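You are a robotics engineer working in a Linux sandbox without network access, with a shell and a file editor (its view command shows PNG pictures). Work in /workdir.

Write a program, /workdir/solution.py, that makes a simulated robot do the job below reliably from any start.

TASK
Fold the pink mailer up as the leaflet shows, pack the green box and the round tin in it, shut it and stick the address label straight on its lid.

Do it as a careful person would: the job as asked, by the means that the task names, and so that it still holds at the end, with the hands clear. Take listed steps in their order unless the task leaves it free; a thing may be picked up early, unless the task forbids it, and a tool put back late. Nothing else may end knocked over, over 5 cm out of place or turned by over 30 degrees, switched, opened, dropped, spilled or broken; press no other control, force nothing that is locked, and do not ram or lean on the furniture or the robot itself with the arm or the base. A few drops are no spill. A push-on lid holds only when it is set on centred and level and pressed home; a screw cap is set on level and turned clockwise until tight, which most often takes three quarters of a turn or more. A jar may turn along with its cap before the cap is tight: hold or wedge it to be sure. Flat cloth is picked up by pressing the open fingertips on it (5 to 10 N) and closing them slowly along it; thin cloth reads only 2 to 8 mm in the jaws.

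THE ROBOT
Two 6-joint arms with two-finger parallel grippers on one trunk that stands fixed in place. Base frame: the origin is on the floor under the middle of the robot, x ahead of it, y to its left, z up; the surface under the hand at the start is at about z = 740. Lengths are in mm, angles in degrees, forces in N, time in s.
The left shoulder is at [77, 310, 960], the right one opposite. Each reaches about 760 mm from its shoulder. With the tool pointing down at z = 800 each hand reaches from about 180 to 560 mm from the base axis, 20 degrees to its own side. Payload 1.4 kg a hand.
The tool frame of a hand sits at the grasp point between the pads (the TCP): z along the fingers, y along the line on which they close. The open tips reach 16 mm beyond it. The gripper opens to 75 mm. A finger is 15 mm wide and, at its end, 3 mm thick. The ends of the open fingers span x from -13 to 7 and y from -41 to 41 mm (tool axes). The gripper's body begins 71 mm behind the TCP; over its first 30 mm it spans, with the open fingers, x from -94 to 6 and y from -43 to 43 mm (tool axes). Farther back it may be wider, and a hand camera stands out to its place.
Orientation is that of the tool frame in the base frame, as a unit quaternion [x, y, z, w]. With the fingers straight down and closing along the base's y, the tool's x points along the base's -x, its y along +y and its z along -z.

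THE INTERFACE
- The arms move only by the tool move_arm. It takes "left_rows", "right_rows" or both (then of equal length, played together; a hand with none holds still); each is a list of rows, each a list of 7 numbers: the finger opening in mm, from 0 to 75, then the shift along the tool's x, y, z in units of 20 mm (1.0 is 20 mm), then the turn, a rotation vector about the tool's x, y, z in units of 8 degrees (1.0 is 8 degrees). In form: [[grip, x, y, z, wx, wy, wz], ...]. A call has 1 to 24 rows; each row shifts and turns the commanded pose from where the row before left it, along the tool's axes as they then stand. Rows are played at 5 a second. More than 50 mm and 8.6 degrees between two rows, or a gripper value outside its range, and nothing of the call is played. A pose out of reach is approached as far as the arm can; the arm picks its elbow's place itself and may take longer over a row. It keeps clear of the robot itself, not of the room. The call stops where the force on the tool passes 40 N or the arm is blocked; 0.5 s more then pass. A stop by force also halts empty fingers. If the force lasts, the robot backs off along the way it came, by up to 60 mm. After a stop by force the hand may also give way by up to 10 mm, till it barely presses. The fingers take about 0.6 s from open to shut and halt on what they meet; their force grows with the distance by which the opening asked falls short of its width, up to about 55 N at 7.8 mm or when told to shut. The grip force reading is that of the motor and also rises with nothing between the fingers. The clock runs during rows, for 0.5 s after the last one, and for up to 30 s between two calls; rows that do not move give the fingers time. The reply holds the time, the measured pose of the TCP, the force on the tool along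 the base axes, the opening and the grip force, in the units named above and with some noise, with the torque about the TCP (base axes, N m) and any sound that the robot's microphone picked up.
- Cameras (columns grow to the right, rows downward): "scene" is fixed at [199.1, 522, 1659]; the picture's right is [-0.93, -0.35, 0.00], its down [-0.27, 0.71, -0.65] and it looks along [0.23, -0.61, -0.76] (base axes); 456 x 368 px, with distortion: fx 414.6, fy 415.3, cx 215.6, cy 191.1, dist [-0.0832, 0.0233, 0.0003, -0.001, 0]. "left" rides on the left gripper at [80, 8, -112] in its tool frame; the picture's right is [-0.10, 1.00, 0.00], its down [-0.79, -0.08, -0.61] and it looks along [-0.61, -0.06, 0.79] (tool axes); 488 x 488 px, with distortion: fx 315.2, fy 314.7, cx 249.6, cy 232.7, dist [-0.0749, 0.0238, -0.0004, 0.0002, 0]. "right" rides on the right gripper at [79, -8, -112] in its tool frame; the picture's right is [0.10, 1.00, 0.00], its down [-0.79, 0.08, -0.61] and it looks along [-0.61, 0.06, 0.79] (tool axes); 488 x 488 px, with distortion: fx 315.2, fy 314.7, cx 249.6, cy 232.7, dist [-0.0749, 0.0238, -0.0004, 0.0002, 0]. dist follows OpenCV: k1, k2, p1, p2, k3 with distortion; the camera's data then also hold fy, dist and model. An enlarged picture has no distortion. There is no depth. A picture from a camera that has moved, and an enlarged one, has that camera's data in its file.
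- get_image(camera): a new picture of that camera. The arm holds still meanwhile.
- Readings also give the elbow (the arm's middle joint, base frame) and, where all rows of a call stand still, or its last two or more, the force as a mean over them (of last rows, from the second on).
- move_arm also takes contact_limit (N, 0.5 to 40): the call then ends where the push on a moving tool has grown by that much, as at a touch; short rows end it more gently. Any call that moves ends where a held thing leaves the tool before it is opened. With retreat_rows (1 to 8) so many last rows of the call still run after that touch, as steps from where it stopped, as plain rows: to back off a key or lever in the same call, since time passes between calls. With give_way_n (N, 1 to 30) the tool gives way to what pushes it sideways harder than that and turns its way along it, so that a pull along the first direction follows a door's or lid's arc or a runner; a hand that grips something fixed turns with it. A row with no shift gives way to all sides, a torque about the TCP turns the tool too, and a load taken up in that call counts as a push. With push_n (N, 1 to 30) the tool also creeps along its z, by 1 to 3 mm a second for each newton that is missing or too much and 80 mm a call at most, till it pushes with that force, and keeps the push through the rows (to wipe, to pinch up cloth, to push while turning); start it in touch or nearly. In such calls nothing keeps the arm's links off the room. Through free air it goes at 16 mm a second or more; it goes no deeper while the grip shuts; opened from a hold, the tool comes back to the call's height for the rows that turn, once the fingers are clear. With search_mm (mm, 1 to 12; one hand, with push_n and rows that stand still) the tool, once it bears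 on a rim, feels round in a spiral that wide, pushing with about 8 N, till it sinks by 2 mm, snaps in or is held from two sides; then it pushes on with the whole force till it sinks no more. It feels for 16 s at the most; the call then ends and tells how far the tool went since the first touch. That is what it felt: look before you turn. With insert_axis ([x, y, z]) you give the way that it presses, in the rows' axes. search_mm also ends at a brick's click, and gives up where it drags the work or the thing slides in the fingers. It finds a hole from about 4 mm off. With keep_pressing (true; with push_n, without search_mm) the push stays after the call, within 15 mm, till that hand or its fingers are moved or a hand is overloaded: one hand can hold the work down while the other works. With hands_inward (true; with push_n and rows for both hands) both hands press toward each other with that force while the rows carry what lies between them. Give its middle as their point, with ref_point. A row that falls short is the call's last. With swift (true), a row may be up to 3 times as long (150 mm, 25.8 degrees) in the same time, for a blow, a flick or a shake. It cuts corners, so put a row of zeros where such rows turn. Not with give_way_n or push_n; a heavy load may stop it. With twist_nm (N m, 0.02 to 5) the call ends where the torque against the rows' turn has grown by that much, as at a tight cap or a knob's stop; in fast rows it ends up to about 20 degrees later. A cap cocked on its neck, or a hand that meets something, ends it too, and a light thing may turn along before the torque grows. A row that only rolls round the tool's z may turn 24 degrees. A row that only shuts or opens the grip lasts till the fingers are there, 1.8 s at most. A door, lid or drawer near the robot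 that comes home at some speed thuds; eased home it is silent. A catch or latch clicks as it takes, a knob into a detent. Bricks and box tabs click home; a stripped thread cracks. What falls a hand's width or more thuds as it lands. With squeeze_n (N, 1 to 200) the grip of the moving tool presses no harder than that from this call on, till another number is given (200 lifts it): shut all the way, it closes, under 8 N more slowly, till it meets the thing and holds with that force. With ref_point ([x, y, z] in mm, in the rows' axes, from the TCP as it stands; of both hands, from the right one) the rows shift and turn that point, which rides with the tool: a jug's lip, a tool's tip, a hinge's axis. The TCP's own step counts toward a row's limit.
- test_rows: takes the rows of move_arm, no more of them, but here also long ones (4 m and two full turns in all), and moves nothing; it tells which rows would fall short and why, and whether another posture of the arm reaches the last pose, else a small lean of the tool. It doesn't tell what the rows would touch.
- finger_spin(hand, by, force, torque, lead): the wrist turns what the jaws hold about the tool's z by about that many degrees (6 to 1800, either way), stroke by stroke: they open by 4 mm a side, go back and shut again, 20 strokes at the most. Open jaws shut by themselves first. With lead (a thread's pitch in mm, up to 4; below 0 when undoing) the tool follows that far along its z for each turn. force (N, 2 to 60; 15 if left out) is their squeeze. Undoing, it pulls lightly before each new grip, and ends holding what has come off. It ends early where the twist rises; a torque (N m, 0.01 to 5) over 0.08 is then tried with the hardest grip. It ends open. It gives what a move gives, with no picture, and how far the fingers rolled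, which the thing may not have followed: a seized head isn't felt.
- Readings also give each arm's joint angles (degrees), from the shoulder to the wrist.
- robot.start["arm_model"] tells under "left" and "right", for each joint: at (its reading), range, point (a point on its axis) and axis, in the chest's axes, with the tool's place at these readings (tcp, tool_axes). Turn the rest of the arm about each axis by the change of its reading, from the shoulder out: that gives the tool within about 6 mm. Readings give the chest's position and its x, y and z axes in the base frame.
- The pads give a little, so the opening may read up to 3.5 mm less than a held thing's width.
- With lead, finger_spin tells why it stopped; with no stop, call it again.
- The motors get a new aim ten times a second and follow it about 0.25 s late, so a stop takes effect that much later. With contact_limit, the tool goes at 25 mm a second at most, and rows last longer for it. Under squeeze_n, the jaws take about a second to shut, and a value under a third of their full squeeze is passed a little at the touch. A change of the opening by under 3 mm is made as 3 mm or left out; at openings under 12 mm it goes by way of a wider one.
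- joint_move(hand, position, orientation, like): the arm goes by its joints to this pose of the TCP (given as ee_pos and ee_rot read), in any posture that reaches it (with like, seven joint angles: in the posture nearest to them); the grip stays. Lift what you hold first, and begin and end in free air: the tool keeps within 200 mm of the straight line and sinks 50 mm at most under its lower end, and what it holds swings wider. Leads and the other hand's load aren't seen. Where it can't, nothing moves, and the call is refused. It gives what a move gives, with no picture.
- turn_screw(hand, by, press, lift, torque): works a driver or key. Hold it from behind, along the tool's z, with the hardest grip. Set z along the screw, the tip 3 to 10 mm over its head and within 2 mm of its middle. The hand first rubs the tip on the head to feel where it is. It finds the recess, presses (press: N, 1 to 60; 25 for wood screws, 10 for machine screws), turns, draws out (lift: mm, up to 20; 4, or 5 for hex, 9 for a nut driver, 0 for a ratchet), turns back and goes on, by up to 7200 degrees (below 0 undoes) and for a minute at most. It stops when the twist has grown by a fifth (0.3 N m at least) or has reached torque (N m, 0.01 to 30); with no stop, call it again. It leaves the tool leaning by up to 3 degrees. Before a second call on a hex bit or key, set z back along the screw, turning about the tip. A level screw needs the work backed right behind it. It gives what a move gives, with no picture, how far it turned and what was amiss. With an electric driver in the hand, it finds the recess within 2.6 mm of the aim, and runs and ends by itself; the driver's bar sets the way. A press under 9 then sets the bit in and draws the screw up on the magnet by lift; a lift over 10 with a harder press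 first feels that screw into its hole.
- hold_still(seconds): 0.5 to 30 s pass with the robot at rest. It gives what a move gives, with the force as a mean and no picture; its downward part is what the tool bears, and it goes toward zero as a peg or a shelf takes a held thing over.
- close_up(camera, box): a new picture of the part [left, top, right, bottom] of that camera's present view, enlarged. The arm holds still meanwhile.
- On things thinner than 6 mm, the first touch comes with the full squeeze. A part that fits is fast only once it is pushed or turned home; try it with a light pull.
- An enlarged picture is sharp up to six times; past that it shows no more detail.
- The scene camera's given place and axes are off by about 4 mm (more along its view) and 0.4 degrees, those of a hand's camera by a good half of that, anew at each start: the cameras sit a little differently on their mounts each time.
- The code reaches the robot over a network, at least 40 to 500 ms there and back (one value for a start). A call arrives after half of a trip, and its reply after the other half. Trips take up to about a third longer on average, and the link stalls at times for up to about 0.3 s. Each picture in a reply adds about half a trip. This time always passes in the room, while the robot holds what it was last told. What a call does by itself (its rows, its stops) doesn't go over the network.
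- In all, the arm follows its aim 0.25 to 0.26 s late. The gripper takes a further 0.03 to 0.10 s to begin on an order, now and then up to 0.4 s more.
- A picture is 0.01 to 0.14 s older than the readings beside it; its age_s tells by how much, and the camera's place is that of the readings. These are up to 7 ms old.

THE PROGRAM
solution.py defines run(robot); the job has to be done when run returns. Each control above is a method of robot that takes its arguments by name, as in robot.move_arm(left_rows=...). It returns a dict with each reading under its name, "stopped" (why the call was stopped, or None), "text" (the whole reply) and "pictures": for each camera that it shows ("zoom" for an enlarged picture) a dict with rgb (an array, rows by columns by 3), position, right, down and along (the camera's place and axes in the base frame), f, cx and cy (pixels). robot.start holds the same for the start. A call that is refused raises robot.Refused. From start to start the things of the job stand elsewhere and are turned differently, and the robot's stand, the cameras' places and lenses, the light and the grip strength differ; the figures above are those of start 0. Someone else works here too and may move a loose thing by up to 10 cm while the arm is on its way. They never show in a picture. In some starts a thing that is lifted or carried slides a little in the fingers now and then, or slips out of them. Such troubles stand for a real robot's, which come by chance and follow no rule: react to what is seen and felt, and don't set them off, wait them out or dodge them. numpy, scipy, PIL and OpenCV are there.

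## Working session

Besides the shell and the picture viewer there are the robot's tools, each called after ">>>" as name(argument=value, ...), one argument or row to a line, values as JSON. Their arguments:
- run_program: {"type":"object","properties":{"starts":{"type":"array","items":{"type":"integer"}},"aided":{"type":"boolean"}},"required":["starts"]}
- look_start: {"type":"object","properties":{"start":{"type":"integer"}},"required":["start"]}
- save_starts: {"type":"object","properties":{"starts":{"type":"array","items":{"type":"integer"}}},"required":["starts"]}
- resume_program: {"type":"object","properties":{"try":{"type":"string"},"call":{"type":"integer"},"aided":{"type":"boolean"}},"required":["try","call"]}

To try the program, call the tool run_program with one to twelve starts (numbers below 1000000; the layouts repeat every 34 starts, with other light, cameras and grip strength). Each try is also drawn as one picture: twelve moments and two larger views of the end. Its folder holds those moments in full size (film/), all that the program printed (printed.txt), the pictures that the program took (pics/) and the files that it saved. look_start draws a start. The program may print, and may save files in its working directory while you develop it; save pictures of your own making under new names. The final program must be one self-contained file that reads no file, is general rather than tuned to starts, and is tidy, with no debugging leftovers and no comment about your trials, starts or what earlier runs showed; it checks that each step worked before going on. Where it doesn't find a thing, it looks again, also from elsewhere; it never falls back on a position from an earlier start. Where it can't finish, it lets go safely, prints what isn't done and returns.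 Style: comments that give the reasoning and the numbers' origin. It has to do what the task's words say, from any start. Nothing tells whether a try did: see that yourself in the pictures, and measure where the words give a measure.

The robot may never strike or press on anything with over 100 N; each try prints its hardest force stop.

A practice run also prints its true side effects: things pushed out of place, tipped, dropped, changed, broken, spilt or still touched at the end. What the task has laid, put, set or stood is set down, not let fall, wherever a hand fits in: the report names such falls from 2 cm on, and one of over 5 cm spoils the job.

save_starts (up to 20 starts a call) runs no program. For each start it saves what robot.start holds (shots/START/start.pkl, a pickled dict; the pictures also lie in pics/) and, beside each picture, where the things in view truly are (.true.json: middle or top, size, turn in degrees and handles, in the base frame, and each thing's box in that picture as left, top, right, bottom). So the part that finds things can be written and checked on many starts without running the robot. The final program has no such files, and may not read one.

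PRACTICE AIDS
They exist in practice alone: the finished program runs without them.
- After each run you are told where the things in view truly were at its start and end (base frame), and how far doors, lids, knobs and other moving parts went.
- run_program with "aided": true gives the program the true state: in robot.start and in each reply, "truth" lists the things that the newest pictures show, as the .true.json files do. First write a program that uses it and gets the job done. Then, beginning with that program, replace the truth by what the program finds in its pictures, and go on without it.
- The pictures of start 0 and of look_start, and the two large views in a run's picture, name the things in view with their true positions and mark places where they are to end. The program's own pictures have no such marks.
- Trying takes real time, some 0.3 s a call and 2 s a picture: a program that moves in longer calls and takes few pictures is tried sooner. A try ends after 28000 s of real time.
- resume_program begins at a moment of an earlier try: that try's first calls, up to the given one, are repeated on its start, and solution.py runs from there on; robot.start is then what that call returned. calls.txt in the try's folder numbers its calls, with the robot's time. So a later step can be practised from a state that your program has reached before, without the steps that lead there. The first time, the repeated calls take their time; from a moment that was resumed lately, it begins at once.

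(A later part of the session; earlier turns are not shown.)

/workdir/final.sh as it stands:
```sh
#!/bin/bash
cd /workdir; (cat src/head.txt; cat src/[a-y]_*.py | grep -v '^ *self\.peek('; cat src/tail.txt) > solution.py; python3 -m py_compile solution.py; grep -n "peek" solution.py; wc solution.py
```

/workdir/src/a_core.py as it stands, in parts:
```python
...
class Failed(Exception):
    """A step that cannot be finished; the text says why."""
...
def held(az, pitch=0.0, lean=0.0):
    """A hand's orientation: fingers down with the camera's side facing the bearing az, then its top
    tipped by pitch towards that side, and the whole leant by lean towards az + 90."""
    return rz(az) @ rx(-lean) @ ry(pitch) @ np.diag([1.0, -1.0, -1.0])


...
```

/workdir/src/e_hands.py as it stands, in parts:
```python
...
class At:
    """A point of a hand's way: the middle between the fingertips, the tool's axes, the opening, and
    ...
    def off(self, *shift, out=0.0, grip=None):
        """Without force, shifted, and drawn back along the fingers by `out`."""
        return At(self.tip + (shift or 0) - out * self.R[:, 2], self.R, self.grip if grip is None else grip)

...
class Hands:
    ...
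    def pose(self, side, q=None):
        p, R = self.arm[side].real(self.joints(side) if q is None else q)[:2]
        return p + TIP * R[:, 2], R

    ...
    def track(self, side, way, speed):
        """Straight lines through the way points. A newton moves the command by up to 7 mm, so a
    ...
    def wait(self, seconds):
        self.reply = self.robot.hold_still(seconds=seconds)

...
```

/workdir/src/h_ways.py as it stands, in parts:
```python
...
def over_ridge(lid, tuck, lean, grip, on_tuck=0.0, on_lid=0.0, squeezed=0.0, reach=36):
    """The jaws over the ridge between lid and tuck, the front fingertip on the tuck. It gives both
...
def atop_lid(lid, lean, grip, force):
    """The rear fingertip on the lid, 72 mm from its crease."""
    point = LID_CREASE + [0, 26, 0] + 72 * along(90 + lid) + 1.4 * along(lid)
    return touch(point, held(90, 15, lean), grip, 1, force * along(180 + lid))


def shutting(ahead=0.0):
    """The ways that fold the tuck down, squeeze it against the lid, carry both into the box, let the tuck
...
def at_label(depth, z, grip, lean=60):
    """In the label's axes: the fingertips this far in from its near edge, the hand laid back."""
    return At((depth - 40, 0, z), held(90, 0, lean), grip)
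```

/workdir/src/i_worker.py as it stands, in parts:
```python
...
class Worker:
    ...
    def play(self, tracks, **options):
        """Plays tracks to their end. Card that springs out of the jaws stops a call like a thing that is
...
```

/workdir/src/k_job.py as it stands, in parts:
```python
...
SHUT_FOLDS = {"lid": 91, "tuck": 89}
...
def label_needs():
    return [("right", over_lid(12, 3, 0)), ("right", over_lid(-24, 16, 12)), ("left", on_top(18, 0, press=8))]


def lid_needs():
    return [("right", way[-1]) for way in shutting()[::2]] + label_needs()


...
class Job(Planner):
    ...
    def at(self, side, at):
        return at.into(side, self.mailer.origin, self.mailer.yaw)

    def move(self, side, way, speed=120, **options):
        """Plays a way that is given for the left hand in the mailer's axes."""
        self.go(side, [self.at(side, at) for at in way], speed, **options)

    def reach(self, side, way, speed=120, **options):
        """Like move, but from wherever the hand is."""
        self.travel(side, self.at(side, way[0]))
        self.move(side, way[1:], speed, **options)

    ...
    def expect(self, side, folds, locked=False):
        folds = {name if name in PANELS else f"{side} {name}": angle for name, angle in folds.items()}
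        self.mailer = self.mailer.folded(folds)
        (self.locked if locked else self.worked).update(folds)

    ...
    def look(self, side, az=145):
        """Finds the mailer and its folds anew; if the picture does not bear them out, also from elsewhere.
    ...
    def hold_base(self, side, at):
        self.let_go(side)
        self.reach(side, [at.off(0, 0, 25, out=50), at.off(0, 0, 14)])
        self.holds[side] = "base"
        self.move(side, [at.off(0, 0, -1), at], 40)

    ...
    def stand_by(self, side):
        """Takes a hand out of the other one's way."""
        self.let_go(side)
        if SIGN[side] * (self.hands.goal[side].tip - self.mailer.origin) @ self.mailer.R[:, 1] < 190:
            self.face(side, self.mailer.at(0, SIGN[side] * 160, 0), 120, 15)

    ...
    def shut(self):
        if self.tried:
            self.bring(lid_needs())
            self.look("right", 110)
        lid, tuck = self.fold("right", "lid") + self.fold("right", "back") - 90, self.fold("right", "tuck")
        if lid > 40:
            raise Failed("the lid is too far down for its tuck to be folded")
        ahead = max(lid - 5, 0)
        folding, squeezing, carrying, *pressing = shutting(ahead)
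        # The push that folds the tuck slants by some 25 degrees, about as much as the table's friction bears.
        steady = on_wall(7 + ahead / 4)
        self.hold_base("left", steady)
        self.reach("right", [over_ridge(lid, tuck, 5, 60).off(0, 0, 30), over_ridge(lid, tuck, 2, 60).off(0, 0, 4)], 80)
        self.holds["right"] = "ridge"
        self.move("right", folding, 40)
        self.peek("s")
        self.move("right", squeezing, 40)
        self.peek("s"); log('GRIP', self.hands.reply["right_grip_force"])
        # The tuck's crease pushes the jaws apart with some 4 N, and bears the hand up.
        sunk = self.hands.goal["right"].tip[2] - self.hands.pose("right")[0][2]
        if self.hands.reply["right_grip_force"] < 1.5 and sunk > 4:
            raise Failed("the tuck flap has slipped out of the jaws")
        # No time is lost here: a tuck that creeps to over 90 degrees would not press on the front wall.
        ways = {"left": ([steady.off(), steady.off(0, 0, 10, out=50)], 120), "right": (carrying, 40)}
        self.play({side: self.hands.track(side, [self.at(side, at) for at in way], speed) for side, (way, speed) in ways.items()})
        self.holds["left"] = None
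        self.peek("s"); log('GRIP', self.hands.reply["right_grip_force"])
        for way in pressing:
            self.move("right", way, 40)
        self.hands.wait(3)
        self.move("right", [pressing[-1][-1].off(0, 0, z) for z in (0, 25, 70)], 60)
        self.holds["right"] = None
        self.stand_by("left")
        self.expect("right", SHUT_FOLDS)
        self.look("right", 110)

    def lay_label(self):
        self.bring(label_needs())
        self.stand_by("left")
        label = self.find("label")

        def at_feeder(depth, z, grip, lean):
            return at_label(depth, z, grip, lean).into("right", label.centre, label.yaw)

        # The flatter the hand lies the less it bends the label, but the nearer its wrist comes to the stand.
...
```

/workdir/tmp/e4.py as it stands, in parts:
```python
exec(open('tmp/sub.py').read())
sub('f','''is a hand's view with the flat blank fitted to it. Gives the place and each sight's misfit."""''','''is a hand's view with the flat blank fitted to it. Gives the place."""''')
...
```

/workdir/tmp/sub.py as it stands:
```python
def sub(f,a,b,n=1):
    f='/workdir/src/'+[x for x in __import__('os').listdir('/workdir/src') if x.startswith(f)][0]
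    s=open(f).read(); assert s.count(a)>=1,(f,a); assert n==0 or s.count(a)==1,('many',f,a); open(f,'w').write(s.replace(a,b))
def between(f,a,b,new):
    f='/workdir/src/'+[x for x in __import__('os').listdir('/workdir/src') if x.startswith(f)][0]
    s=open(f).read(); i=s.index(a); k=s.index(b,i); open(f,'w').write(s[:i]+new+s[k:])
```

```bash
cd /workdir && cat src/h_ways.py src/i_worker.py src/head.txt src/tail.txt
```

```text
# ---------------------------------------------------------------------------- the hands' ways
# All are given for the left hand in the mailer's axes; the right hand does the mirror image.
# A crease keeps only a little over half of the angle it was bent to, so each is bent well past
# where it is to stay, and held there some seconds.

def along(angle):
    """The direction this far up from the u axis."""
    return vec(cosd(angle), 0, sind(angle))


def aside(angle):
    """The direction this far up from the v axis."""
    return vec(0, cosd(angle), sind(angle))


def touch(point, R, grip, finger, push=(0, 0, 0)):
    """One fingertip at the point: finger 1 is the rear or outer one, -1 the other."""
    arm = finger * grip / 2 * R[:, 1]
    return At(point - arm, R, grip, push, cross(arm, push))


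BACK_CREASE, FRONT_CREASE, LID_CREASE = vec(54, 0, 1.4), vec(-54, 0, 1.4), vec(54, 0, 59.4)
WALL, LID = 58.0, 104.0  # height of the walls, length of the lid


def on_base(wall, press=0.0):
    """Holds the base down, clear of the other hand that raises this wall. While the lid swings over
    the base, the hand stands on the side flap instead."""
    u, v, az, pitch, grip = {"back": (2, 50, 90, 15, 50), "front": (22, 58, 90, 42, 38), "lid": (-15, 174, 180, 10, 36)}[wall]
    return At((u, v, 6 - press / 8), held(az, pitch), grip, (0, 0, -press))


def pinch(press, tilt=0.0):
    """Lifts the lid of the flat blank by a good 10 degrees, which is as far as friction can be trusted.
    One fingertip presses the base, the other squeezes against the back ear's cut edge, and the hand
    leans over the first. The ear bends up too, so the hand is skewed by 11 degrees to bite with the
    finger's outer corner, which the rising edge cannot slip under.
    Gives the hand's place with open jaws, and the leaning way."""
    edge, across, hold = vec(107.5, 99, CARD / 2), rz(11)[:, 0], -press * UP  # the hand flexes 2 mm beyond it
    inner, upright = edge + UP * CARD / 2 - 70 * across, ry(1.5 + tilt) @ held(101, 3)
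    way = []
    for angle, grip in zip(np.linspace(3, 19, 6), (62, 59, 59, 56, 56, 56)):
        span = BACK_CREASE + ry(-angle) @ (edge - BACK_CREASE) - inner
        Q = ry(-1 - atand(span[2], span[0]))
        jaws = Q @ across * (span @ Q @ across) / 2
        way.append(At(inner + jaws - 2 * UP, Q @ upright, grip, hold, cross(-jaws, hold) + cross(span, 2 * along(90 + angle))))
    return At(inner + 37.5 * across - 5 * UP, upright, 75, hold, cross(-20 * across, hold)), way


def under_lid(back, force=1.0, v=62.0, under=1.4):
    """The lower finger under the lid from the side, with `force` times what it takes to hold the back
    wall at this angle. It reaches past the wing, whose crease is too weak to bear the load. As the lid
    rises the hand rolls, until its jaws stand astride the lid. The lid's own crease gives some 10 degrees."""
    lid = back + force * np.interp(back, [12, 45], [0, 10])
    slant, dip = (np.interp(lid, [12, 40, 65, 85], values) for values in ([-20, 10, 35, 45], [38, 28, 12, 0]))
    point = BACK_CREASE + WALL * along(back) + 64 * along(lid) + under * along(lid - 90) + [0, v, 0]
    return touch(point, ry(-lid) @ rz(-slant) @ held(180, 0, dip - 90), np.interp(lid, [35, 85], [60, 45]), 1,
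                 force * np.interp(back, [12, 80], [1, 2.2]) * along(lid + 90))


def on_lid(back, grip, lid=None, press=0.0, bend=0.0):
    """Astride the lid's middle, the back wall and the lid at these angles to the table. The hand presses
    down the wall and bends its foot (N mm); it does both at the lid's crease, which so stays straight."""
    lid, crease = back if lid is None else lid, BACK_CREASE + WALL * along(back) + [0, 20, 0]
    tip, push = crease + 62 * along(lid) + [0, 42, 0], bend / WALL * along(back + 90) - press * along(back)
    return At(tip, held(90, 45, lid - 90), grip, push, cross(crease - tip, push))


def before_front(angle, force, gap=0.0):
    """The front finger's pad under the front wall's edge, and from 90 degrees on its tip on the wall."""
    depth, lean, pitch, grip = (np.interp(angle, [30, 55, 90, 135], values) for values in
                                ([29, 18, 15, 15], [-40, -14, 2, 10], [20, 35, 35, 35], [75, 50, 36, 36]))
    face, way, finger = along(90 - angle), along(-lean), along(90 - lean)
    point = FRONT_CREASE + [0, 35, 0] + 57.5 * along(180 - angle) - 1.4 * face - gap * way
    point -= depth * (finger if angle < 90 + lean else along(180 - angle))
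    way = way + np.clip((face @ finger) / (face @ way), -0.8, 0.8) * finger  # friction carries the rest
    return touch(point, held(90, pitch, -lean), grip, -1, force * way / (way @ face))


def on_front(grip, press=0.0, angle=88):
    """Astride the upright front wall, near its top."""
    return At(FRONT_CREASE + [0, 45, 0] + 36 * along(180 - angle), held(90, 42, 90 - angle), grip, (0, 0, -press))


def behind_flap(flap, mailer, angle, force=0.0, gap=0.0, reach=38):
    """The shut fingers behind an ear or the wing, `reach` from its crease, to sweep it inward."""
    if flap == "wing":
        root, face, R = LID_CREASE + [0, 77, 55], along(180), held(90, 60)
    else:
        lean, back = np.interp(angle, [0, 70], [5, 0]), flap == "back ear"
        wall = mailer.folds["back"] if back else 180 - mailer.folds["front"]
        root = (BACK_CREASE + 10 * along(wall) if back else FRONT_CREASE + 14 * along(wall)) + [0, 85, 0]
        face, R = along(wall + (90 if back else -90)), held(110, 50, lean) if back else held(90, 32, lean)
    out, way = face * sind(angle) + aside(0) * cosd(angle), face * cosd(angle) - aside(0) * sind(angle)
    tip = root + reach * out - (gap + np.interp(angle, [0, 45], [3.9, 6.4])) * way
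    return At((*tip[:2], max(tip[2], 12)), R, 0, force * way * [1, 1, 0])  # the finger's corner is 5 mm lower


def way_behind(flap, mailer, angle):
    """The way in along the flap's back; an ear's leads down past the side flap."""
    beyond = behind_flap(flap, mailer, angle - 8, gap=11, reach=73)
    return [beyond.off(0, 0, z) for z in ((15, 5) if flap == "wing" else (65, 22))] + [behind_flap(flap, mailer, angle - 8, gap=11)]


def before_wing(back, force=0.0, lid=90, wing=0):
    """The shut fingers come from above before the wing of the raised lid, and push it this far back."""
    return At((50 + 108 * cosd(lid) / sind(lid) - 49 * sind(wing) + back, 77 + 39 * cosd(wing), 108), held(90, 25), 0, (force, 0, 0))


SIDE_CREASE = vec(0, 88.3, 1.4)


def outer_finger(v, z, lean, grip, push=(0, 0), u=-26, pitch=17, finger=1):
    """For the side wall the hand comes from the front and leans outward; push is inward and upward."""
    return touch(vec(u, v, z), held(180, pitch, -lean), grip, finger, (0, -push[0], push[1]))


def under_side(outer, reach, depth, lean, grip, force=0.0, **where):
    """The outer finger's pad under the side flap, `reach` from its crease, the tip `depth` further in."""
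    point = SIDE_CREASE + reach * aside(outer) + 1.4 * aside(outer - 90) - depth * aside(max(outer, 90 - lean))
    return outer_finger(*point[1:], lean, grip, force * vec(sind(outer), cosd(outer)), **where)


def on_side(outer, top, grip, force=0.0, pitch=19):
    """Astride the side flap at the strip that becomes the wall's top."""
    tip = SIDE_CREASE + WALL * aside(outer) + 2.8 * aside(outer + top) - [28, 0, 0]
    return At(tip, held(180, pitch, outer + top - 90), grip, force * aside(outer - 90))


# The outer finger stands the outer wall up while the inner one bends the flap over into the box;
# then the jaws close on both walls, and the inner wall's tabs go home in the base's slots.
ROLL_UP = [outer_finger(178, 120, 35, 10, finger=-1), outer_finger(180, 92, 42, 20, finger=-1),
           outer_finger(160, 66, 46, 40, finger=-1), outer_finger(153, 28, 46, 50),
           under_side(44, WALL, 15, 46, 50, 1), under_side(60, WALL, 12, 46, 50, 2),
           under_side(75, WALL, 11, 44, 50, 2.5, pitch=20), under_side(90, WALL, 10, 38, 48, 3, u=-20, pitch=22)]
ROLL_IN = [outer_finger(90, z, lean, grip, push, u=-20, pitch=22) for z, lean, grip, push in (
    (45, 20, 44, (2, -2)), (36, 8, 44, (1, -2)), (26, 0, 37, (0, -1.5)), (14, 0, 32, (0, 0)), (14, 0, 20, (0, 0)), (15, 0, 10, (0, 0)))]


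def on_roll(z, grip, press=0.0):
    return At((-17, 85, z), held(180, 21), grip, (0, 0, -press))


def on_tuck(tuck, grip, press=0.0, share=0.0, pitch=15):
    """Astride the tuck flap of the upright lid. With share 1 the hand bends the tuck's crease with
    250 N mm, and leans on the lid so that the lid's own crease stays as it is."""
    lid = 90 + 6 * share
    ridge = LID_CREASE + [0, 26, 0] + LID * along(lid)
    tip, push = ridge + 35 * along(lid + tuck), -press * along(lid) - share * along(lid + 90)
    return At(tip, held(90, pitch, lid + tuck - 90), grip, push, cross(ridge - tip, push) - [0, 250 * share, 0])


def over_ridge(lid, tuck, lean, grip, on_tuck=0.0, on_lid=0.0, squeezed=0.0, reach=36):
    """The jaws over the ridge between lid and tuck, the front fingertip on the tuck. It gives both
    creases these torques (N mm), until the jaws' squeeze takes the tuck's over (squeezed = 1)."""
    bearing = 90 + lid + tuck
    point = LID_CREASE + [0, 26, 0] + LID * along(90 + lid) + reach * along(bearing) + 1.4 * along(bearing - 90)
    across = on_tuck / reach
    lengthwise = (on_lid - across * (reach + LID * cosd(tuck))) / (LID * sind(max(tuck, 20)))
    at = touch(point, held(90, 15, lean), grip, -1, (1 - squeezed) * (across * along(bearing + 90) + lengthwise * along(bearing)))
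    return at.but(push=at.push - UP * squeezed * on_lid / max(54 - at.tip[0], 40))


def atop_lid(lid, lean, grip, force):
    """The rear fingertip on the lid, 72 mm from its crease."""
    point = LID_CREASE + [0, 26, 0] + 72 * along(90 + lid) + 1.4 * along(lid)
    return touch(point, held(90, 15, lean), grip, 1, force * along(180 + lid))


def shutting(ahead=0.0):
    """The ways that fold the tuck down, squeeze it against the lid, carry both into the box, let the tuck
    go, and press the lid home. The tuck must point back at the lid by 115 degrees or so to pass inside
    the front wall. `ahead` is the angle by which an earlier try has left the lid leaning forward."""
    def on(lid, tuck, lean, *more):
        return over_ridge(lid + ahead, tuck, lean + ahead * np.interp(tuck, [50, 95], [0.25, 1]), *more)

    return [[on(6, 50, 0, 60, 60, 110), on(12, 62, 0, 60, 150, 200), on(18, 76, 0, 60, 230, 230), on(25, 95, -2, 52, 250, 250)],
            [on(28, 112, -2, 42, 220, 250, 0.5, 32)] + [on(34, 118, 2, 34, 220, 230, 1, 32)] * 2,
            [over_ridge(lid, tuck, lean, 34, 250, 200, 1, 32)
             for lid, tuck, lean in ((48, 118, 16), (60, 118, 28), (71, 116, 36)) if lid > 34 + ahead],
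            [atop_lid(72, 25, 48, 3.5), atop_lid(74, 5, 60, 4), atop_lid(80, -4, 60, 4)], [atop_lid(90, -6, 60, 7)]]


def on_wall(press):
    """Both fingertips on the side wall's top, the hand laid so far out that lid and tuck swing past it."""
    return At((-26, 81, 63.5), held(90, 56), 30, (0, 0, -press))


def at_label(depth, z, grip, lean=60):
    """In the label's axes: the fingertips this far in from its near edge, the hand laid back."""
    return At((depth - 40, 0, z), held(90, 0, lean), grip)


# ---------------------------------------------------------------------------- getting about

def mirrored(side, az, pitch=0.0, lean=0.0):
    """held() for the left hand, or its mirror image for the right."""
    return held(SIGN[side] * az, pitch, SIGN[side] * lean)


def shortfall(value, wanted):
    return np.maximum(wanted - value, 0)


class Worker:
    """The hands, with what is known of the mailer and the bench, and safe ways to move them."""

    def __init__(self, robot):
        self.hands, self.mailer = Hands(robot), None
        self.bench = Bench(np.full(len(Bench.CELLS), 90.0))
        self.load = {side: np.zeros((0, 4)) for side in SIDES}  # spheres of what a hand holds, in its axes

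    def gaps(self, side, q, grip):
        """An arm's gaps to the table, the stand, the other arm, the bench's things and the mailer."""
        chain = self.hands.arm[side].real(q)
        spheres = np.concatenate([arm_at(chain, grip), carried(self.load[side], *chain[:2])], 1)
        return np.stack([(spheres[..., 2] - spheres[..., 3]).min(1) - TABLE,
                         body_gap(self.hands.arm[side].chain(q)),
                         sphere_gap(spheres, self.hands.spheres(OTHER[side])) - 10,
                         self.bench.gap(spheres),
                         self.mailer.gap(spheres) if self.mailer else np.full(len(q), 99)], 1)

    def play(self, tracks, **options):
        """Plays tracks to their end. Card that springs out of the jaws stops a call like a thing that is
        lost; then both hands take their ways up again, and the pictures tell later what came of it.
        A hand that is stopped while it presses hard on purpose goes on more gently."""
        hands = self.hands
        for _ in range(4):
            ways = {side: tracks[side].way if side in tracks else [hands.goal[side]] for side in SIDES}
            left, why = hands.play(tracks, **options)
            if not why:
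                for side in tracks:
                    if not hands.goal[side].push.any() and not hands.short and self.gaps(side, hands.joints(side)[None], [hands.width(side)]).min() > 3:
                        hands.retrim(side)
                return
            if re.search("blocked|force", why) and any(norm(stack(track.way, "push")).max() > 12 for track in tracks.values()):
                ways |= {side: [at.but(push=0.75 * at.push, twist=0.75 * at.twist) for at in ways[side]] for side in tracks}
            elif "left the tool" not in why:
                break
            done = max(len(track.way) for track in tracks.values()) - left
            tracks = {side: hands.track(side, way[min(done, len(way) - 1):], 200) for side, way in ways.items()}
        raise Failed(why)

    def go(self, side, way, speed=120, **options):
        self.play({side: self.hands.track(side, way, speed)}, **options)

    def haul(self, side, at, speed, within):
        """Goes to a point against friction. What the soft arm falls short by is added to its aim."""
        lead = np.zeros(3)
        for _ in range(4):
            self.go(side, [at.but(tip=at.tip + lead)], speed)
            miss = (at.tip - self.hands.pose(side)[0]) * [1, 1, 0]
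            if norm(miss) < within:
                break
            lead += miss * min(1, 15 / norm(miss))

    def travel(self, side, goal):
        """Takes a hand through free air, by its joints: directly, or by a detour if that is clearer."""
        hands, arm, start = self.hands, self.hands.arm[side], self.hands.goal[side]
        best = None
        for x, y, z in ((0, 0, 0), (0, 0, 50), (0, 60, 40), (0, 0, 120), (0, 130, 70), (50, 60, 100), (-60, 60, 110),
                        (0, 70, 190), (0, 200, 140), (60, 0, 200), (-100, 0, 80), (-120, 60, 150), (-150, 160, 120)):
            detour = [start.off(x, SIGN[side] * y, z), goal.off(x, SIGN[side] * y, z)]
            for vias in ([detour[:1], detour[1:], detour] if z else [[]]):
                way = [start] + vias + [goal]
                corners = arm.solve(stack(way, "tip"), stack(way, "R"))
                if vias and arm.margin(corners[1:-1]).min() < 2:
                    continue
                # A row takes at most 45 mm, or 11 degrees of a joint.
                steps = np.maximum(norm(np.diff(stack(way, "tip"), axis=0)) / 45, np.abs(np.diff(corners, axis=0)).max(1) / 11)
                marks = np.r_[0, np.cumsum(np.ceil(steps + 1e-3))]
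                rows = np.arange(marks[-1] + 1)
                q = np.stack([np.interp(rows, marks, joint) for joint in corners.T], 1)
                grip = np.interp(rows, [0, marks[-1]], [start.grip, goal.grip])
                # 25 mm all round, but near its ends no more than they have.
                gaps = self.gaps(side, q, grip)
                wanted = np.minimum(np.minimum(gaps[0] + 5 * rows[:, None], gaps[-1] + 5 * rows[::-1, None]) - 3, 25)
                lack = shortfall(gaps, wanted).max()
                if best is None or len(rows) + 1.5 * lack < best[0]:
                    best = len(rows) + 1.5 * lack, lack, q[1:], grip[1:], shortfall(gaps, np.minimum(wanted, 0)).max()
            if best[1] < 4:
                break
        _, _, q, grip, clash = best
        if clash > 5 or arm.margin(q[-1]) < -8:
            raise Failed(f"the {side} hand has no free way to {np.round(goal.tip)}")
        p, R = arm.real(q)[:2]
        self.play({side: Track(arm, [At(*pose) for pose in zip(p + TIP * R[..., 2], R, grip)][:-1] + [goal.off()], q)})
        if side in hands.adrift:
            hands.anchor(side)

    def face(self, side, target, az, pitch, lean=0, distance=340):
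        """Takes a hand to a free pose, as near to this one as may be, from which its camera sees the
        target. The gripper fills the picture's lower part, so the aim is 24 degrees off the tool's axis."""
        k = grid([0, -20, 20], [1, 0.6, 0.2], [1, 0.85, 1.2], [0, -60, 60], [0, 60, 120])
        R = mirrored(side, az + k[:, 0], pitch * k[:, 1], lean * k[:, 1])
        tips = target + np.c_[k[:, 3], SIGN[side] * k[:, 4], 0 * k[:, 4]]
        tips -= apply(R, vec(80, 0, -112 - TIP) + np.outer(distance * k[:, 2], [-0.41, 0, 0.91]))
        q = self.hands.arm[side].solve(tips, R)
        cost = np.abs(k - k[0]) @ [0.15, 10, 15, 0.06, 0.06] + 3 * shortfall(self.hands.arm[side].margin(q), 8)
        near = cost.argsort()[:60]
        lack = shortfall(self.gaps(side, q[near], np.full(len(near), 75.0)), 25).sum(1)
        best = near[(cost[near] + 2 * lack).argmin()]
        with suppress(Failed):  # the view from where the hand gets to may still serve
            self.travel(side, At(tips[best], R[best], 75))

    def park(self, side):
        self.travel(side, At((270, 390 * SIGN[side], TABLE + 220), mirrored(side, 180, 8), 75))

    def find_blank(self):
        """Looks for the flat blank all over the bench with both hands' cameras, if need be from
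        several places. Gives the sights that show it."""
        places = grid(np.arange(170, 500, 22), np.arange(-220, 240, 22), np.arange(-56, 57, 8))
        for x, y, az in ((300, 210, 105), (240, 230, 135), (370, 230, 95), (300, 330, 95)):
            for side in sorted(SIDES, key=lambda side: SIGN[side] * self.hands.goal[side].tip[1]):
                self.travel(side, At((x, SIGN[side] * y, TABLE + 230), mirrored(side, az, 10), 75))
            views = [self.hands.view(side) for side in SIDES]
            for view in views:
                self.mailer = search([view], Mailer((0, 0, TABLE), np.eye(3)), places)
                if self.sight(view)[1].support > 0.7:
                    return [self.sight(view) for view in views]
        raise Failed("the flat mailer is nowhere to be seen")

    def sight(self, view):
        """A hand's view with the flat blank fitted to it, free in all six ways."""
        guess = search([view], self.mailer, around(self.mailer.place, 40, 8, 6, 3))
        return view, fit([view], guess, free=(25, 25, 25, 5, 5, 5), gates=(20, 16, 12, 9, 6, 4, 3, 2, 1.5))

    def settle(self, sights):
        """Calibrates the arms with these sights, and fits the blank to each of them anew."""
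        place = calibrate(self.hands.arm, [s for s in sights if s[1].support > 0.6], self.mailer.place)
        self.mailer = self.mailer.placed(*place)
        for k, (view, _) in enumerate(sights):
            view.eye, view.R = self.hands.arm[view.side].camera(view.joints, view.mount)
            sights[k] = view, fit([view], self.mailer, free=(25, 25, 25, 5, 5, 5))
        for side in SIDES:
            self.hands.goal[side] = At(*self.hands.pose(side), self.hands.goal[side].grip)

    def learn_arms(self):
        """The hands lie degrees off from where the motors read them. The flat blank is a pattern of known
        size, so views of it from postures like those of the work tell the joints' errors. Gives the views."""
        hands, sights = self.hands, self.find_blank()
        self.settle(sights)
        self.bench = Bench(90 + 2 * ((Bench.CELLS - self.mailer.at(270, 0, 0)) @ self.mailer.R[:, 0]).clip(0))

        for side in SIDES:
            self.park(OTHER[side])
            for pose in ((90, 32, -28), (100, 3, -35), (60, 12, 5), (90, 32, 35), (100, 0, 45), (135, 10, 15),
                         (180, 8, 30), (185, 22, 0), (180, 12, -42)):
                self.face(side, self.mailer.at(45, 0, 0), *pose)
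                sights.append(self.sight(hands.view(side)))
            self.settle(sights)
        self.park("right")
        for side in SIDES:
            self.face(side, self.mailer.at(30, 60 * SIGN[side], 0), 115, 18, distance=380)
        sights += [self.sight(hands.view(side)) for side in SIDES]
        for _ in range(2):  # the second round starts from better fits
            self.settle(sights)
        return [view for view, _ in sights]
"""Folds the pink mailer, packs the green box and the round tin in it, shuts it and labels it.

The hands' cameras fit a hinged model of the blank to its pink edges. That first calibrates the soft
arms, and then tells after every step where the mailer lies and how far each crease is folded; a step
is repeated until the pictures show it done. One hand works while the other holds the mailer, which
is first moved to where both can reach. Forces are dosed by how far a command runs ahead of the joints.

Lengths are in mm, angles in degrees, forces in N.
"""


def run(robot):
    job, what = Job(robot), "finding the mailer"
    try:
        job.look_round()
        for what, *step in job.steps():
            job.insist(what, *step)
    except Exception as why:  # whatever the reason, the hands must let go
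        print(f"Not done: {what} ({why!r}), nor the steps after it.")
        job.release()
    else:
        print(f"The mailer is packed and shut. Its label lies {abs(job.label_on_lid()[2]):.0f} degrees off straight.")
```

```bash
cd /workdir && cat > tmp/e122.py <<'EOF'
exec(open('tmp/sub.py').read())
s=open('src/h_ways.py').read()
a=s.index('def shutting(ahead'); b=s.index('def at_label(')
s=s[:a]+'''# The tuck is folded down, squeezed against the lid, carried into the box and let go; then the lid is pressed home.
# It must point back at the lid by 115 degrees or so to pass inside the front wall.
FOLD_TUCK = [over_ridge(6, 50, 0, 60, 60, 110), over_ridge(12, 62, 0, 60, 150, 200),
             over_ridge(18, 76, 0, 60, 230, 230), over_ridge(25, 95, -2, 52, 250, 250)]
SQUEEZE_TUCK = [over_ridge(28, 112, -2, 42, 220, 250, 0.5, 32)] + [over_ridge(34, 118, 2, 34, 220, 230, 1, 32)] * 2
CARRY_TUCK = [over_ridge(lid, tuck, lean, 34, 250, 200, 1, 32) for lid, tuck, lean in ((48, 118, 16), (60, 118, 28), (71, 116, 36))]
LOWER_LID = [atop_lid(72, 25, 48, 3.5), atop_lid(74, 5, 60, 4), atop_lid(80, -4, 60, 4)]
LID_HOME = atop_lid(90, -6, 60, 7)
# Both fingertips on the side wall's top, the hand laid so far out that lid and tuck swing past it.
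ON_WALL = At((-26, 81, 63.5), held(90, 56), 30, (0, 0, -7))


'''+s[b:]
open('src/h_ways.py','w').write(s)
s=open('src/k_job.py').read()
s=s.replace('''    return [("right", way[-1]) for way in shutting()[::2]] + label_needs()''','''    return [("right", at) for at in (FOLD_TUCK[-1], CARRY_TUCK[-1], LID_HOME)] + [("left", ON_WALL)] + label_needs()''')
a=s.index('        if lid > 40:'); b=s.index('    def lay_label(')
s=s[:a]+'''        if lid > 40:
            raise Failed("the lid is too far down for its tuck to be folded")
        # The push that folds the tuck slants by some 25 degrees, about as much as the table's friction bears.
        self.hold_base("left", ON_WALL)
        self.reach("right", [over_ridge(lid, tuck, 5, 60).off(0, 0, 30), over_ridge(lid, tuck, 2, 60).off(0, 0, 4)], 80)
        self.holds["right"] = "ridge"
        self.move("right", FOLD_TUCK, 40)
        self.move("right", SQUEEZE_TUCK, 40)
        # The tuck's crease pushes the jaws apart with some 4 N, and bears the hand up.
        sunk = self.hands.goal["right"].tip[2] - self.hands.pose("right")[0][2]
        if self.hands.reply["right_grip_force"] < 1.5 and sunk > 4:
            raise Failed("the tuck flap has slipped out of the jaws")
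        # Both hands go at once, for a tuck that creeps to over 90 degrees would not press on the front wall.
        ways = {"left": ([ON_WALL.off(), ON_WALL.off(0, 0, 10, out=50)], 120), "right": (CARRY_TUCK, 40)}
        self.play({side: self.hands.track(side, [self.at(side, at) for at in way], speed) for side, (way, speed) in ways.items()})
        self.holds["left"] = None
        self.move("right", LOWER_LID, 40)
        self.move("right", [LID_HOME], 40)
        self.hands.wait(3)
        self.move("right", [LID_HOME.off(0, 0, z) for z in (0, 25, 70)], 60)
        self.holds["right"] = None
        self.stand_by("left")
        self.expect("right", SHUT_FOLDS)
        self.look("right", 110)

'''+s[b:]
open('src/k_job.py','w').write(s)
EOF
python3 tmp/e122.py && grep -n "shutting\|SHUTTING\|on_wall" src/*.py tmp/revive.py; ./final.sh; awk 'length>130{print FILENAME":"FNR": "length": "$0}' src/[a-y]_*.py; sed -n 672,690p old/src_110/k_job.py
```

```text
src/k_job.py:585:    # ------------------------------------------------------------------------ packing and shutting
src/k_job.py:834:        yield "shutting the lid", ["lid", "tuck"], lambda: fold("right", "back") + fold("right", "lid") > 174, self.shut
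  2283  15987 123526 solution.py
src/b_shape.py:50: 131:     squares = (a[..., :3] ** 2).sum(-1)[..., None] + (b[..., :3] ** 2).sum(-1)[..., None, :] - 2 * a[..., :3] @ inverse(b[..., :3])
src/c_model.py:71: 135: RIM, RIM_NORMALS, CUT = (np.concatenate([getattr(panel, kind) for panel in PANELS.values()]) for kind in ("rim", "rim_normals", "cut"))
src/c_model.py:144: 133:         return np.vstack([near[first], far[second]]), np.vstack([across[first], -across[second]]), np.r_[OWNER[first], OWNER[second]]
src/d_see.py:73: 132:             pixels = np.argwhere((mask > cv2.erode(mask, cv2.getStructuringElement(cv2.MORPH_CROSS, (3, 3)))) & ~self.dark)[:, ::-1]
src/d_see.py:206: 137:             kept = state.folded({name: guess.folds[name] for name in PANELS if not any(name in PANELS[k].line for k in state.confirmed)})
src/e_hands.py:134: 135:             stop, short = re.search(r"stopped in row (\d+).*", text), re.search(r"out of reach.*?row (\d+).*short by ([\d.]+).*", text)
src/f_calibrate.py:8: 132:     weights = np.array([np.linalg.cholesky(np.linalg.inv(blank.doubt + np.diag([0.16] * 3 + [0.01] * 3))).T for _, blank in sights])
src/h_ways.py:104: 132:     return [beyond.off(0, 0, z) for z in ((15, 5) if flap == "wing" else (65, 22))] + [behind_flap(flap, mailer, angle - 8, gap=11)]
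src/h_ways.py:109: 133:     return At((50 + 108 * cosd(lid) / sind(lid) - 49 * sind(wing) + back, 77 + 39 * cosd(wing), 108), held(90, 25), 0, (force, 0, 0))
src/h_ways.py:139: 136:     (45, 20, 44, (2, -2)), (36, 8, 44, (1, -2)), (26, 0, 37, (0, -1.5)), (14, 0, 32, (0, 0)), (14, 0, 20, (0, 0)), (15, 0, 10, (0, 0)))]
src/h_ways.py:177: 132: CARRY_TUCK = [over_ridge(lid, tuck, lean, 34, 250, 200, 1, 32) for lid, tuck, lean in ((48, 118, 16), (60, 118, 28), (71, 116, 36))]
src/i_worker.py:42: 152:                     if not hands.goal[side].push.any() and not hands.short and self.gaps(side, hands.joints(side)[None], [hands.width(side)]).min() > 3:
src/j_planner.py:94: 141:             for gap, now in ((self.bench.gap(moved, [name]), self.bench.gap(body, [name])), (self.mailer.gap(moved), self.mailer.gap(body))):
src/j_planner.py:102: 139:             total = cost + (self.strain("left", way, [name]) + self.brushing("left", way)).max(0) + self.brushing("left", at.off(0, 0, 40))
src/j_planner.py:110: 131:         bearings, pitches = ((block.yaw + vec(0, 180), [0, 10, 20, 30]) if name == "green box" else (np.arange(60, 271, 15), [20]))
src/j_planner.py:113: 149:         cost = 0.2 * ways[:, 1] + sum(self.strain("left", each, [name]) + self.brushing("left", each) for each in (at, at.but(tip=at.tip + 70 * UP)))
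src/k_job.py:55: 156:     work = [UNDER_FLAP.off(0, 38, 4), UNDER_FLAP, on_side(28, 70, 0, 4), on_side(90, 0, 0, -3, 21), ROLL_UP[1], ROLL_UP[-1], ROLL_IN[3], on_roll(21, 0, 12)]
src/k_job.py:135: 139:         return recognise(views, self.mailer, 6 if hanging else 0.5, {name: gains[name] for name in PANELS if name in gains.keys() - fixed})
src/k_job.py:232: 141:         targets = [(vec(x, SIGN[side] * y, TABLE), 170) for x, y in ((470, 260), (600, 200), (330, 300), (560, 380), (450, 100), (380, 450))]
src/k_job.py:273: 143:             cost, side, place = min([(cost + self.cost_here(first[side] if first else [], skip) + 20 * (favourite == OTHER[side]), side, place)
src/k_job.py:285: 140:             self.slide(min((name for name in LOOSE if name in self.bench.blocks), key=lambda name: self.bench.blocks[name].gap(room)), room)
src/k_job.py:377: 141:         angle = next((angle for angle in (70, 78) if self.cost_here([(side, on_lid(angle - 6, 0, angle)), (side, at_ease(angle))]) < 35), 85)
src/k_job.py:473: 155:         self.move(side, [behind_flap(flap, self.mailer, angle, np.interp(angle - start, [0, 30, 135], [0.5, 0.8 * force, force])) for angle in angles], 60)
src/k_job.py:515: 142:             self.move(side, [under_side(outer, 121, 24, 46, 44, 1.5) for outer in (20, 32, 44)] + [under_side(45, WALL, -4, 45, 40, 1.5)], 80)
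src/k_job.py:524: 154:         self.move(side, [on_side(38, 30, 0, 3), on_side(28, 70, 0, 4), on_side(50, 40, 0, -1), on_side(70, 20, 0, -2, 21), on_side(90, 0, 0, -3, 21)], 70)
src/k_job.py:525: 134:         self.move(side, [on_side(70, 15, 0), on_side(50, 28, 0), on_side(50, 28, 30), on_side(50, 28, 30).off(out=75)], squeeze_n=200)
src/k_job.py:562: 133:             latched, leaving = self.hands.width(side) < 12 and self.seat_tabs(side), [on_roll(21, 26), on_roll(90, 26).off(-6, 0, 0)]
src/k_job.py:628: 149:         self.load["left"] = balls((np.outer([-0.5, 0, 0.5], rz(block.yaw)[:, 0]) * (block.size[0] - block.size[1]) + 5 * UP) @ grip.R + TIP * UP, 24)
src/k_job.py:717: 136:         lean = min((60, 52, 45, 40), key=lambda lean: self.strain("right", at_feeder(-22, 2, 30, lean), ("label", "feeder")) - lean / 2)
src/k_job.py:731: 138:             return self.strain("left", at) + shortfall(sphere_gap(arm_at(arm.real(arm.solve(at.tip, at.R)), at.grip), other), 35) ** 2 / 4
src/k_job.py:759: 153:         self.move("left", [on_top(u + du, v + dv, z, press, 40) for dv, du in dabs for z, press in ((7, 0), (0, 0), (0, 4), (0, 4), (0, 0), (7, 0))], 80)
src/k_job.py:820: 133:         yield "raising the front wall", ["front"], lambda: fold("left", "front") > (83.5 if self.tried < 2 else 78), self.raise_front
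src/k_job.py:826: 155:             yield f"bending the {side} flap", wall, lambda: fold(side, "outer") > 24 and fold(side, "top") + fold(side, "inner") > 12, self.bend_side, side
        self.hands.wait(4)
        self.move("right", [on_tuck(60, 0, 3, 0.5), on_tuck(45, 0), on_tuck(45, 30), on_tuck(45, 30).off(out=40)], 80)
        self.holds["right"] = None
        self.expect("right", {"tuck": 43})
        self.look("right", 110)

    def shut(self):
        if self.tried:
            self.bring(lid_needs())
            self.look("right", 110)
        self.stand_by("left")
        lid, tuck = self.fold("right", "lid") + self.fold("right", "back") - 90, self.fold("right", "tuck")
        self.reach("right", [over_ridge(lid, tuck, 5, 60).off(0, 0, 30), over_ridge(lid, tuck, 2, 60).off(0, 0, 4)], 80)
        self.holds["right"] = "ridge"
        for way in SHUTTING:
            self.move("right", way, 40)
        self.hands.wait(3)
        self.move("right", [SHUTTING[-1][-1].off(0, 0, z) for z in (0, 25, 70)], 60)
        self.holds["right"] = None
```

```bash
cd /workdir && cat tmp/dryall.sh; cat src/j_planner.py; ls tries 2>/dev/null | tail -5; ls | head -50
```

```text
#!/bin/bash
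cd /workdir; printf '%s\n' "$@" | xargs -P2 -I{} sh -c 'python3 tmp/fake.py {} > tmp/dry/out{}.txt 2>&1'
for n in "$@"; do grep -a 'PRINT\|! travel\|CHOSE\|Error' tmp/dry/$n/log.txt | awk '!s[$0]++' | head -5 | cut -c1-170 | sed "s/^ */$n: /; s/ \+/ /g"; done; echo "ended: $(for n in "$@"; do grep -ac '=== END' tmp/dry/$n/log.txt; done | grep -c 1) of $#"


# ---------------------------------------------------------------------------- choosing places

LOOSE = ("green box", "tin")


def level(places):
    """Origins on the table and yaws of places (x, y, yaw)."""
    return np.concatenate([places[..., :2], np.full(places.shape[:-1] + (1,), TABLE)], -1), places[..., 2]


def balls(points, radius):
    return np.concatenate([points, np.full(points.shape[:-1] + (1,), radius)], -1)


class Planner(Worker):
    """Finds where the work can be done. Costs are squares of what is missing of a margin: 100 means
    that a joint is at its stop, or that the arm touches something."""

    def strain(self, side, at, skip=()):
        """The cost of a way point, or of a stack of them."""
        arm = self.hands.arm[side]
        q = arm.solve(at.tip, at.R, rounds=1)
        aims = q + np.multiply.outer([0, 0.5, 1] if at.push.any() else [0], arm.lead(q, at.push, at.twist))
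        return (shortfall(arm.margin(aims).min(0), 10) ** 2
                + shortfall(body_gap(arm.chain(aims)).min(0), 15) ** 2 / 4
                + shortfall(self.bench.gap(arm_at(arm.real(q), at.grip), skip), 20) ** 2 / 4)

    def brushing(self, side, at):
        """The cost of the arm's coming near the mailer, which even a light touch would push or tip."""
        arm = self.hands.arm[side]
        return shortfall(self.mailer.gap(arm_at(arm.real(arm.solve(at.tip, at.R, rounds=1)), at.grip)), 12) ** 2

    def cost_here(self, needs, skip=()):
        return sum(self.strain(side, at.into(side, self.mailer.origin, self.mailer.yaw), skip) for side, at in needs)

    def outline(self, places):
        """Points of the mailer's rim if it stood at these places."""
        origins, yaws = level(places)
        rim = (self.mailer.points("rim")[::4] - self.mailer.origin) @ self.mailer.R
        return balls(rim @ inverse(rz(yaws)) + origins[..., None, :], 0)

    def place_costs(self, places, needs, skip):
        """`needs` lists (hand, way point) for the work to come."""
        here, (origins, yaws) = self.mailer.place, level(places)
        cost = sum(self.strain(side, at.into(side, origins, yaws), skip) for side, at in needs)
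        # On its way the mailer comes no nearer to anything than it is now, or than 12 mm.
        wanted = min(self.bench.gap(self.outline(here), skip), 12)
        for share, gap in ((0.3, wanted), (0.65, wanted), (1, 12)):
            cost += shortfall(self.bench.gap(self.outline(here + share * (places - here)), skip), gap) ** 2 / 2
        # The base must have the table under it.
        cost += shortfall(places[:, 0] - 54 * cosd(yaws) - 88 * np.abs(sind(yaws)), self.bench.edge + 5) ** 2 / 4
        # The flat blank and the shut mailer can only be dragged, which hardly turns them.
        cost += (10 if self.mailer.folds["back"] < 30 or self.mailer.folds["lid"] > 80 else 0.1) * np.abs(yaws - here[2])
        return cost + 0.04 * norm(places[:, :2] - here[:2]) + (yaws / 12) ** 2

    def best_place(self, needs, skip=()):
        """The place for the mailer and its cost; it stays where it is unless a move gains something."""
        here = self.mailer.place
        staying = self.place_costs(here[None], needs, skip)[0]
        if staying < 15:
            return here, staying
        coarse = grid(np.arange(260, 440, 30), np.arange(-150, 226, 37.5), np.r_[-24:25:12, here[2]])
        found = [(staying - 12, 0, here)]
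        for place in coarse[self.place_costs(coarse, needs, skip).argsort()[:3]]:
            for reach, swing in ((20, 8), (8, 3), (4, 2)):
                places = around(place, reach, reach, swing, swing)
                costs = self.place_costs(places, needs, skip)
                place = places[costs.argmin()]
            found.append((costs.min(), len(found), place))
        cost, moved, place = min(found)
        return place, cost if moved else staying

    def room(self, place, needs):
        """Spheres that fill what the mailer and the hands take up for this work."""
        here = self.mailer.place
        hands = [at.into(side, *level(place)) for side, at in needs]
        return np.vstack([self.outline(here + share * (place - here)) for share in (0.3, 0.65, 1)]
                         + [hand_at(at.tip - TIP * at.R[:, 2], at.R, at.grip) for at in hands])

    def best_slide(self, name, room):
        """How the left hand best slides a loose thing to where it is in easy reach and out of `room`:
        its fingertips' pose on top of the thing, and the shift."""
        block, shoulder = self.bench.blocks[name], self.hands.arm["left"].points[0]
        top = block.at(0, 0, block.size[2] / 2 - 2)
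        shifts = np.c_[grid(np.arange(240, 560, 25), np.arange(100, 520, 25)), np.full(13 * 17, top[2])] - top
        body = balls(block.centre + np.outer([-0.5, 0, 0.5], rz(block.yaw)[:, 0]) * (block.size[0] - block.size[1]), 24)
        out = norm((top + shifts - shoulder)[:, :2])  # the hand's camera sees the table from 240 mm out
        cost = 0.03 * norm(shifts) + (out - out.clip(240, 440)) ** 2 / 25
        cost += shortfall(top[0] + shifts[:, 0], self.bench.edge + 70) ** 2 / 4
        for share in np.linspace(0.2, 1, 5):
            moved = body + balls(share * shifts, 0)[:, None]
            for gap, now in ((self.bench.gap(moved, [name]), self.bench.gap(body, [name])), (self.mailer.gap(moved), self.mailer.gap(body))):
                cost += shortfall(gap, 25 if share == 1 else min(now, 10)) ** 2 / 2
        cost += shortfall(sphere_gap(moved, room), 45) ** 2 / 8
        shifts, cost = shifts[cost.argsort()[:40]], np.sort(cost)[:40]
        best = None
        for az, pitch in grid([75, 110, 145, 180, 215], [5, 22, 40, 55]):
            at = At(top, held(az, pitch), 22, (0, 0, -5))
            way = at.but(tip=top + np.multiply.outer([0, 0.25, 0.5, 0.75, 1], shifts), R=np.tile(at.R, (5, len(shifts), 1, 1)))
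            total = cost + (self.strain("left", way, [name]) + self.brushing("left", way)).max(0) + self.brushing("left", at.off(0, 0, 40))
            if best is None or total.min() < best[0]:
                best = total.min(), at, shifts[total.argmin()]
        return best[1:]

    def best_grip(self, name):
        """The left hand's best pose for gripping a loose thing, its pitch, and its cost."""
        block = self.bench.blocks[name]
        bearings, pitches = ((block.yaw + vec(0, 180), [0, 10, 20, 30]) if name == "green box" else (np.arange(60, 271, 15), [20]))
        ways = grid(bearings, pitches)
        at = At(np.tile([*block.centre[:2], TABLE + 4], (len(ways), 1)), held(*ways.T), 66)
        cost = 0.2 * ways[:, 1] + sum(self.strain("left", each, [name]) + self.brushing("left", each) for each in (at, at.but(tip=at.tip + 70 * UP)))
        k = cost.argmin()
        return At(at.tip[k], at.R[k], at.grip), ways[k, 1], cost[k]
__pycache__
dev
dry.sh
final.sh
last.sh
mk.sh
old
pics
runs
shots
solution.py
src
start0
tmp
```

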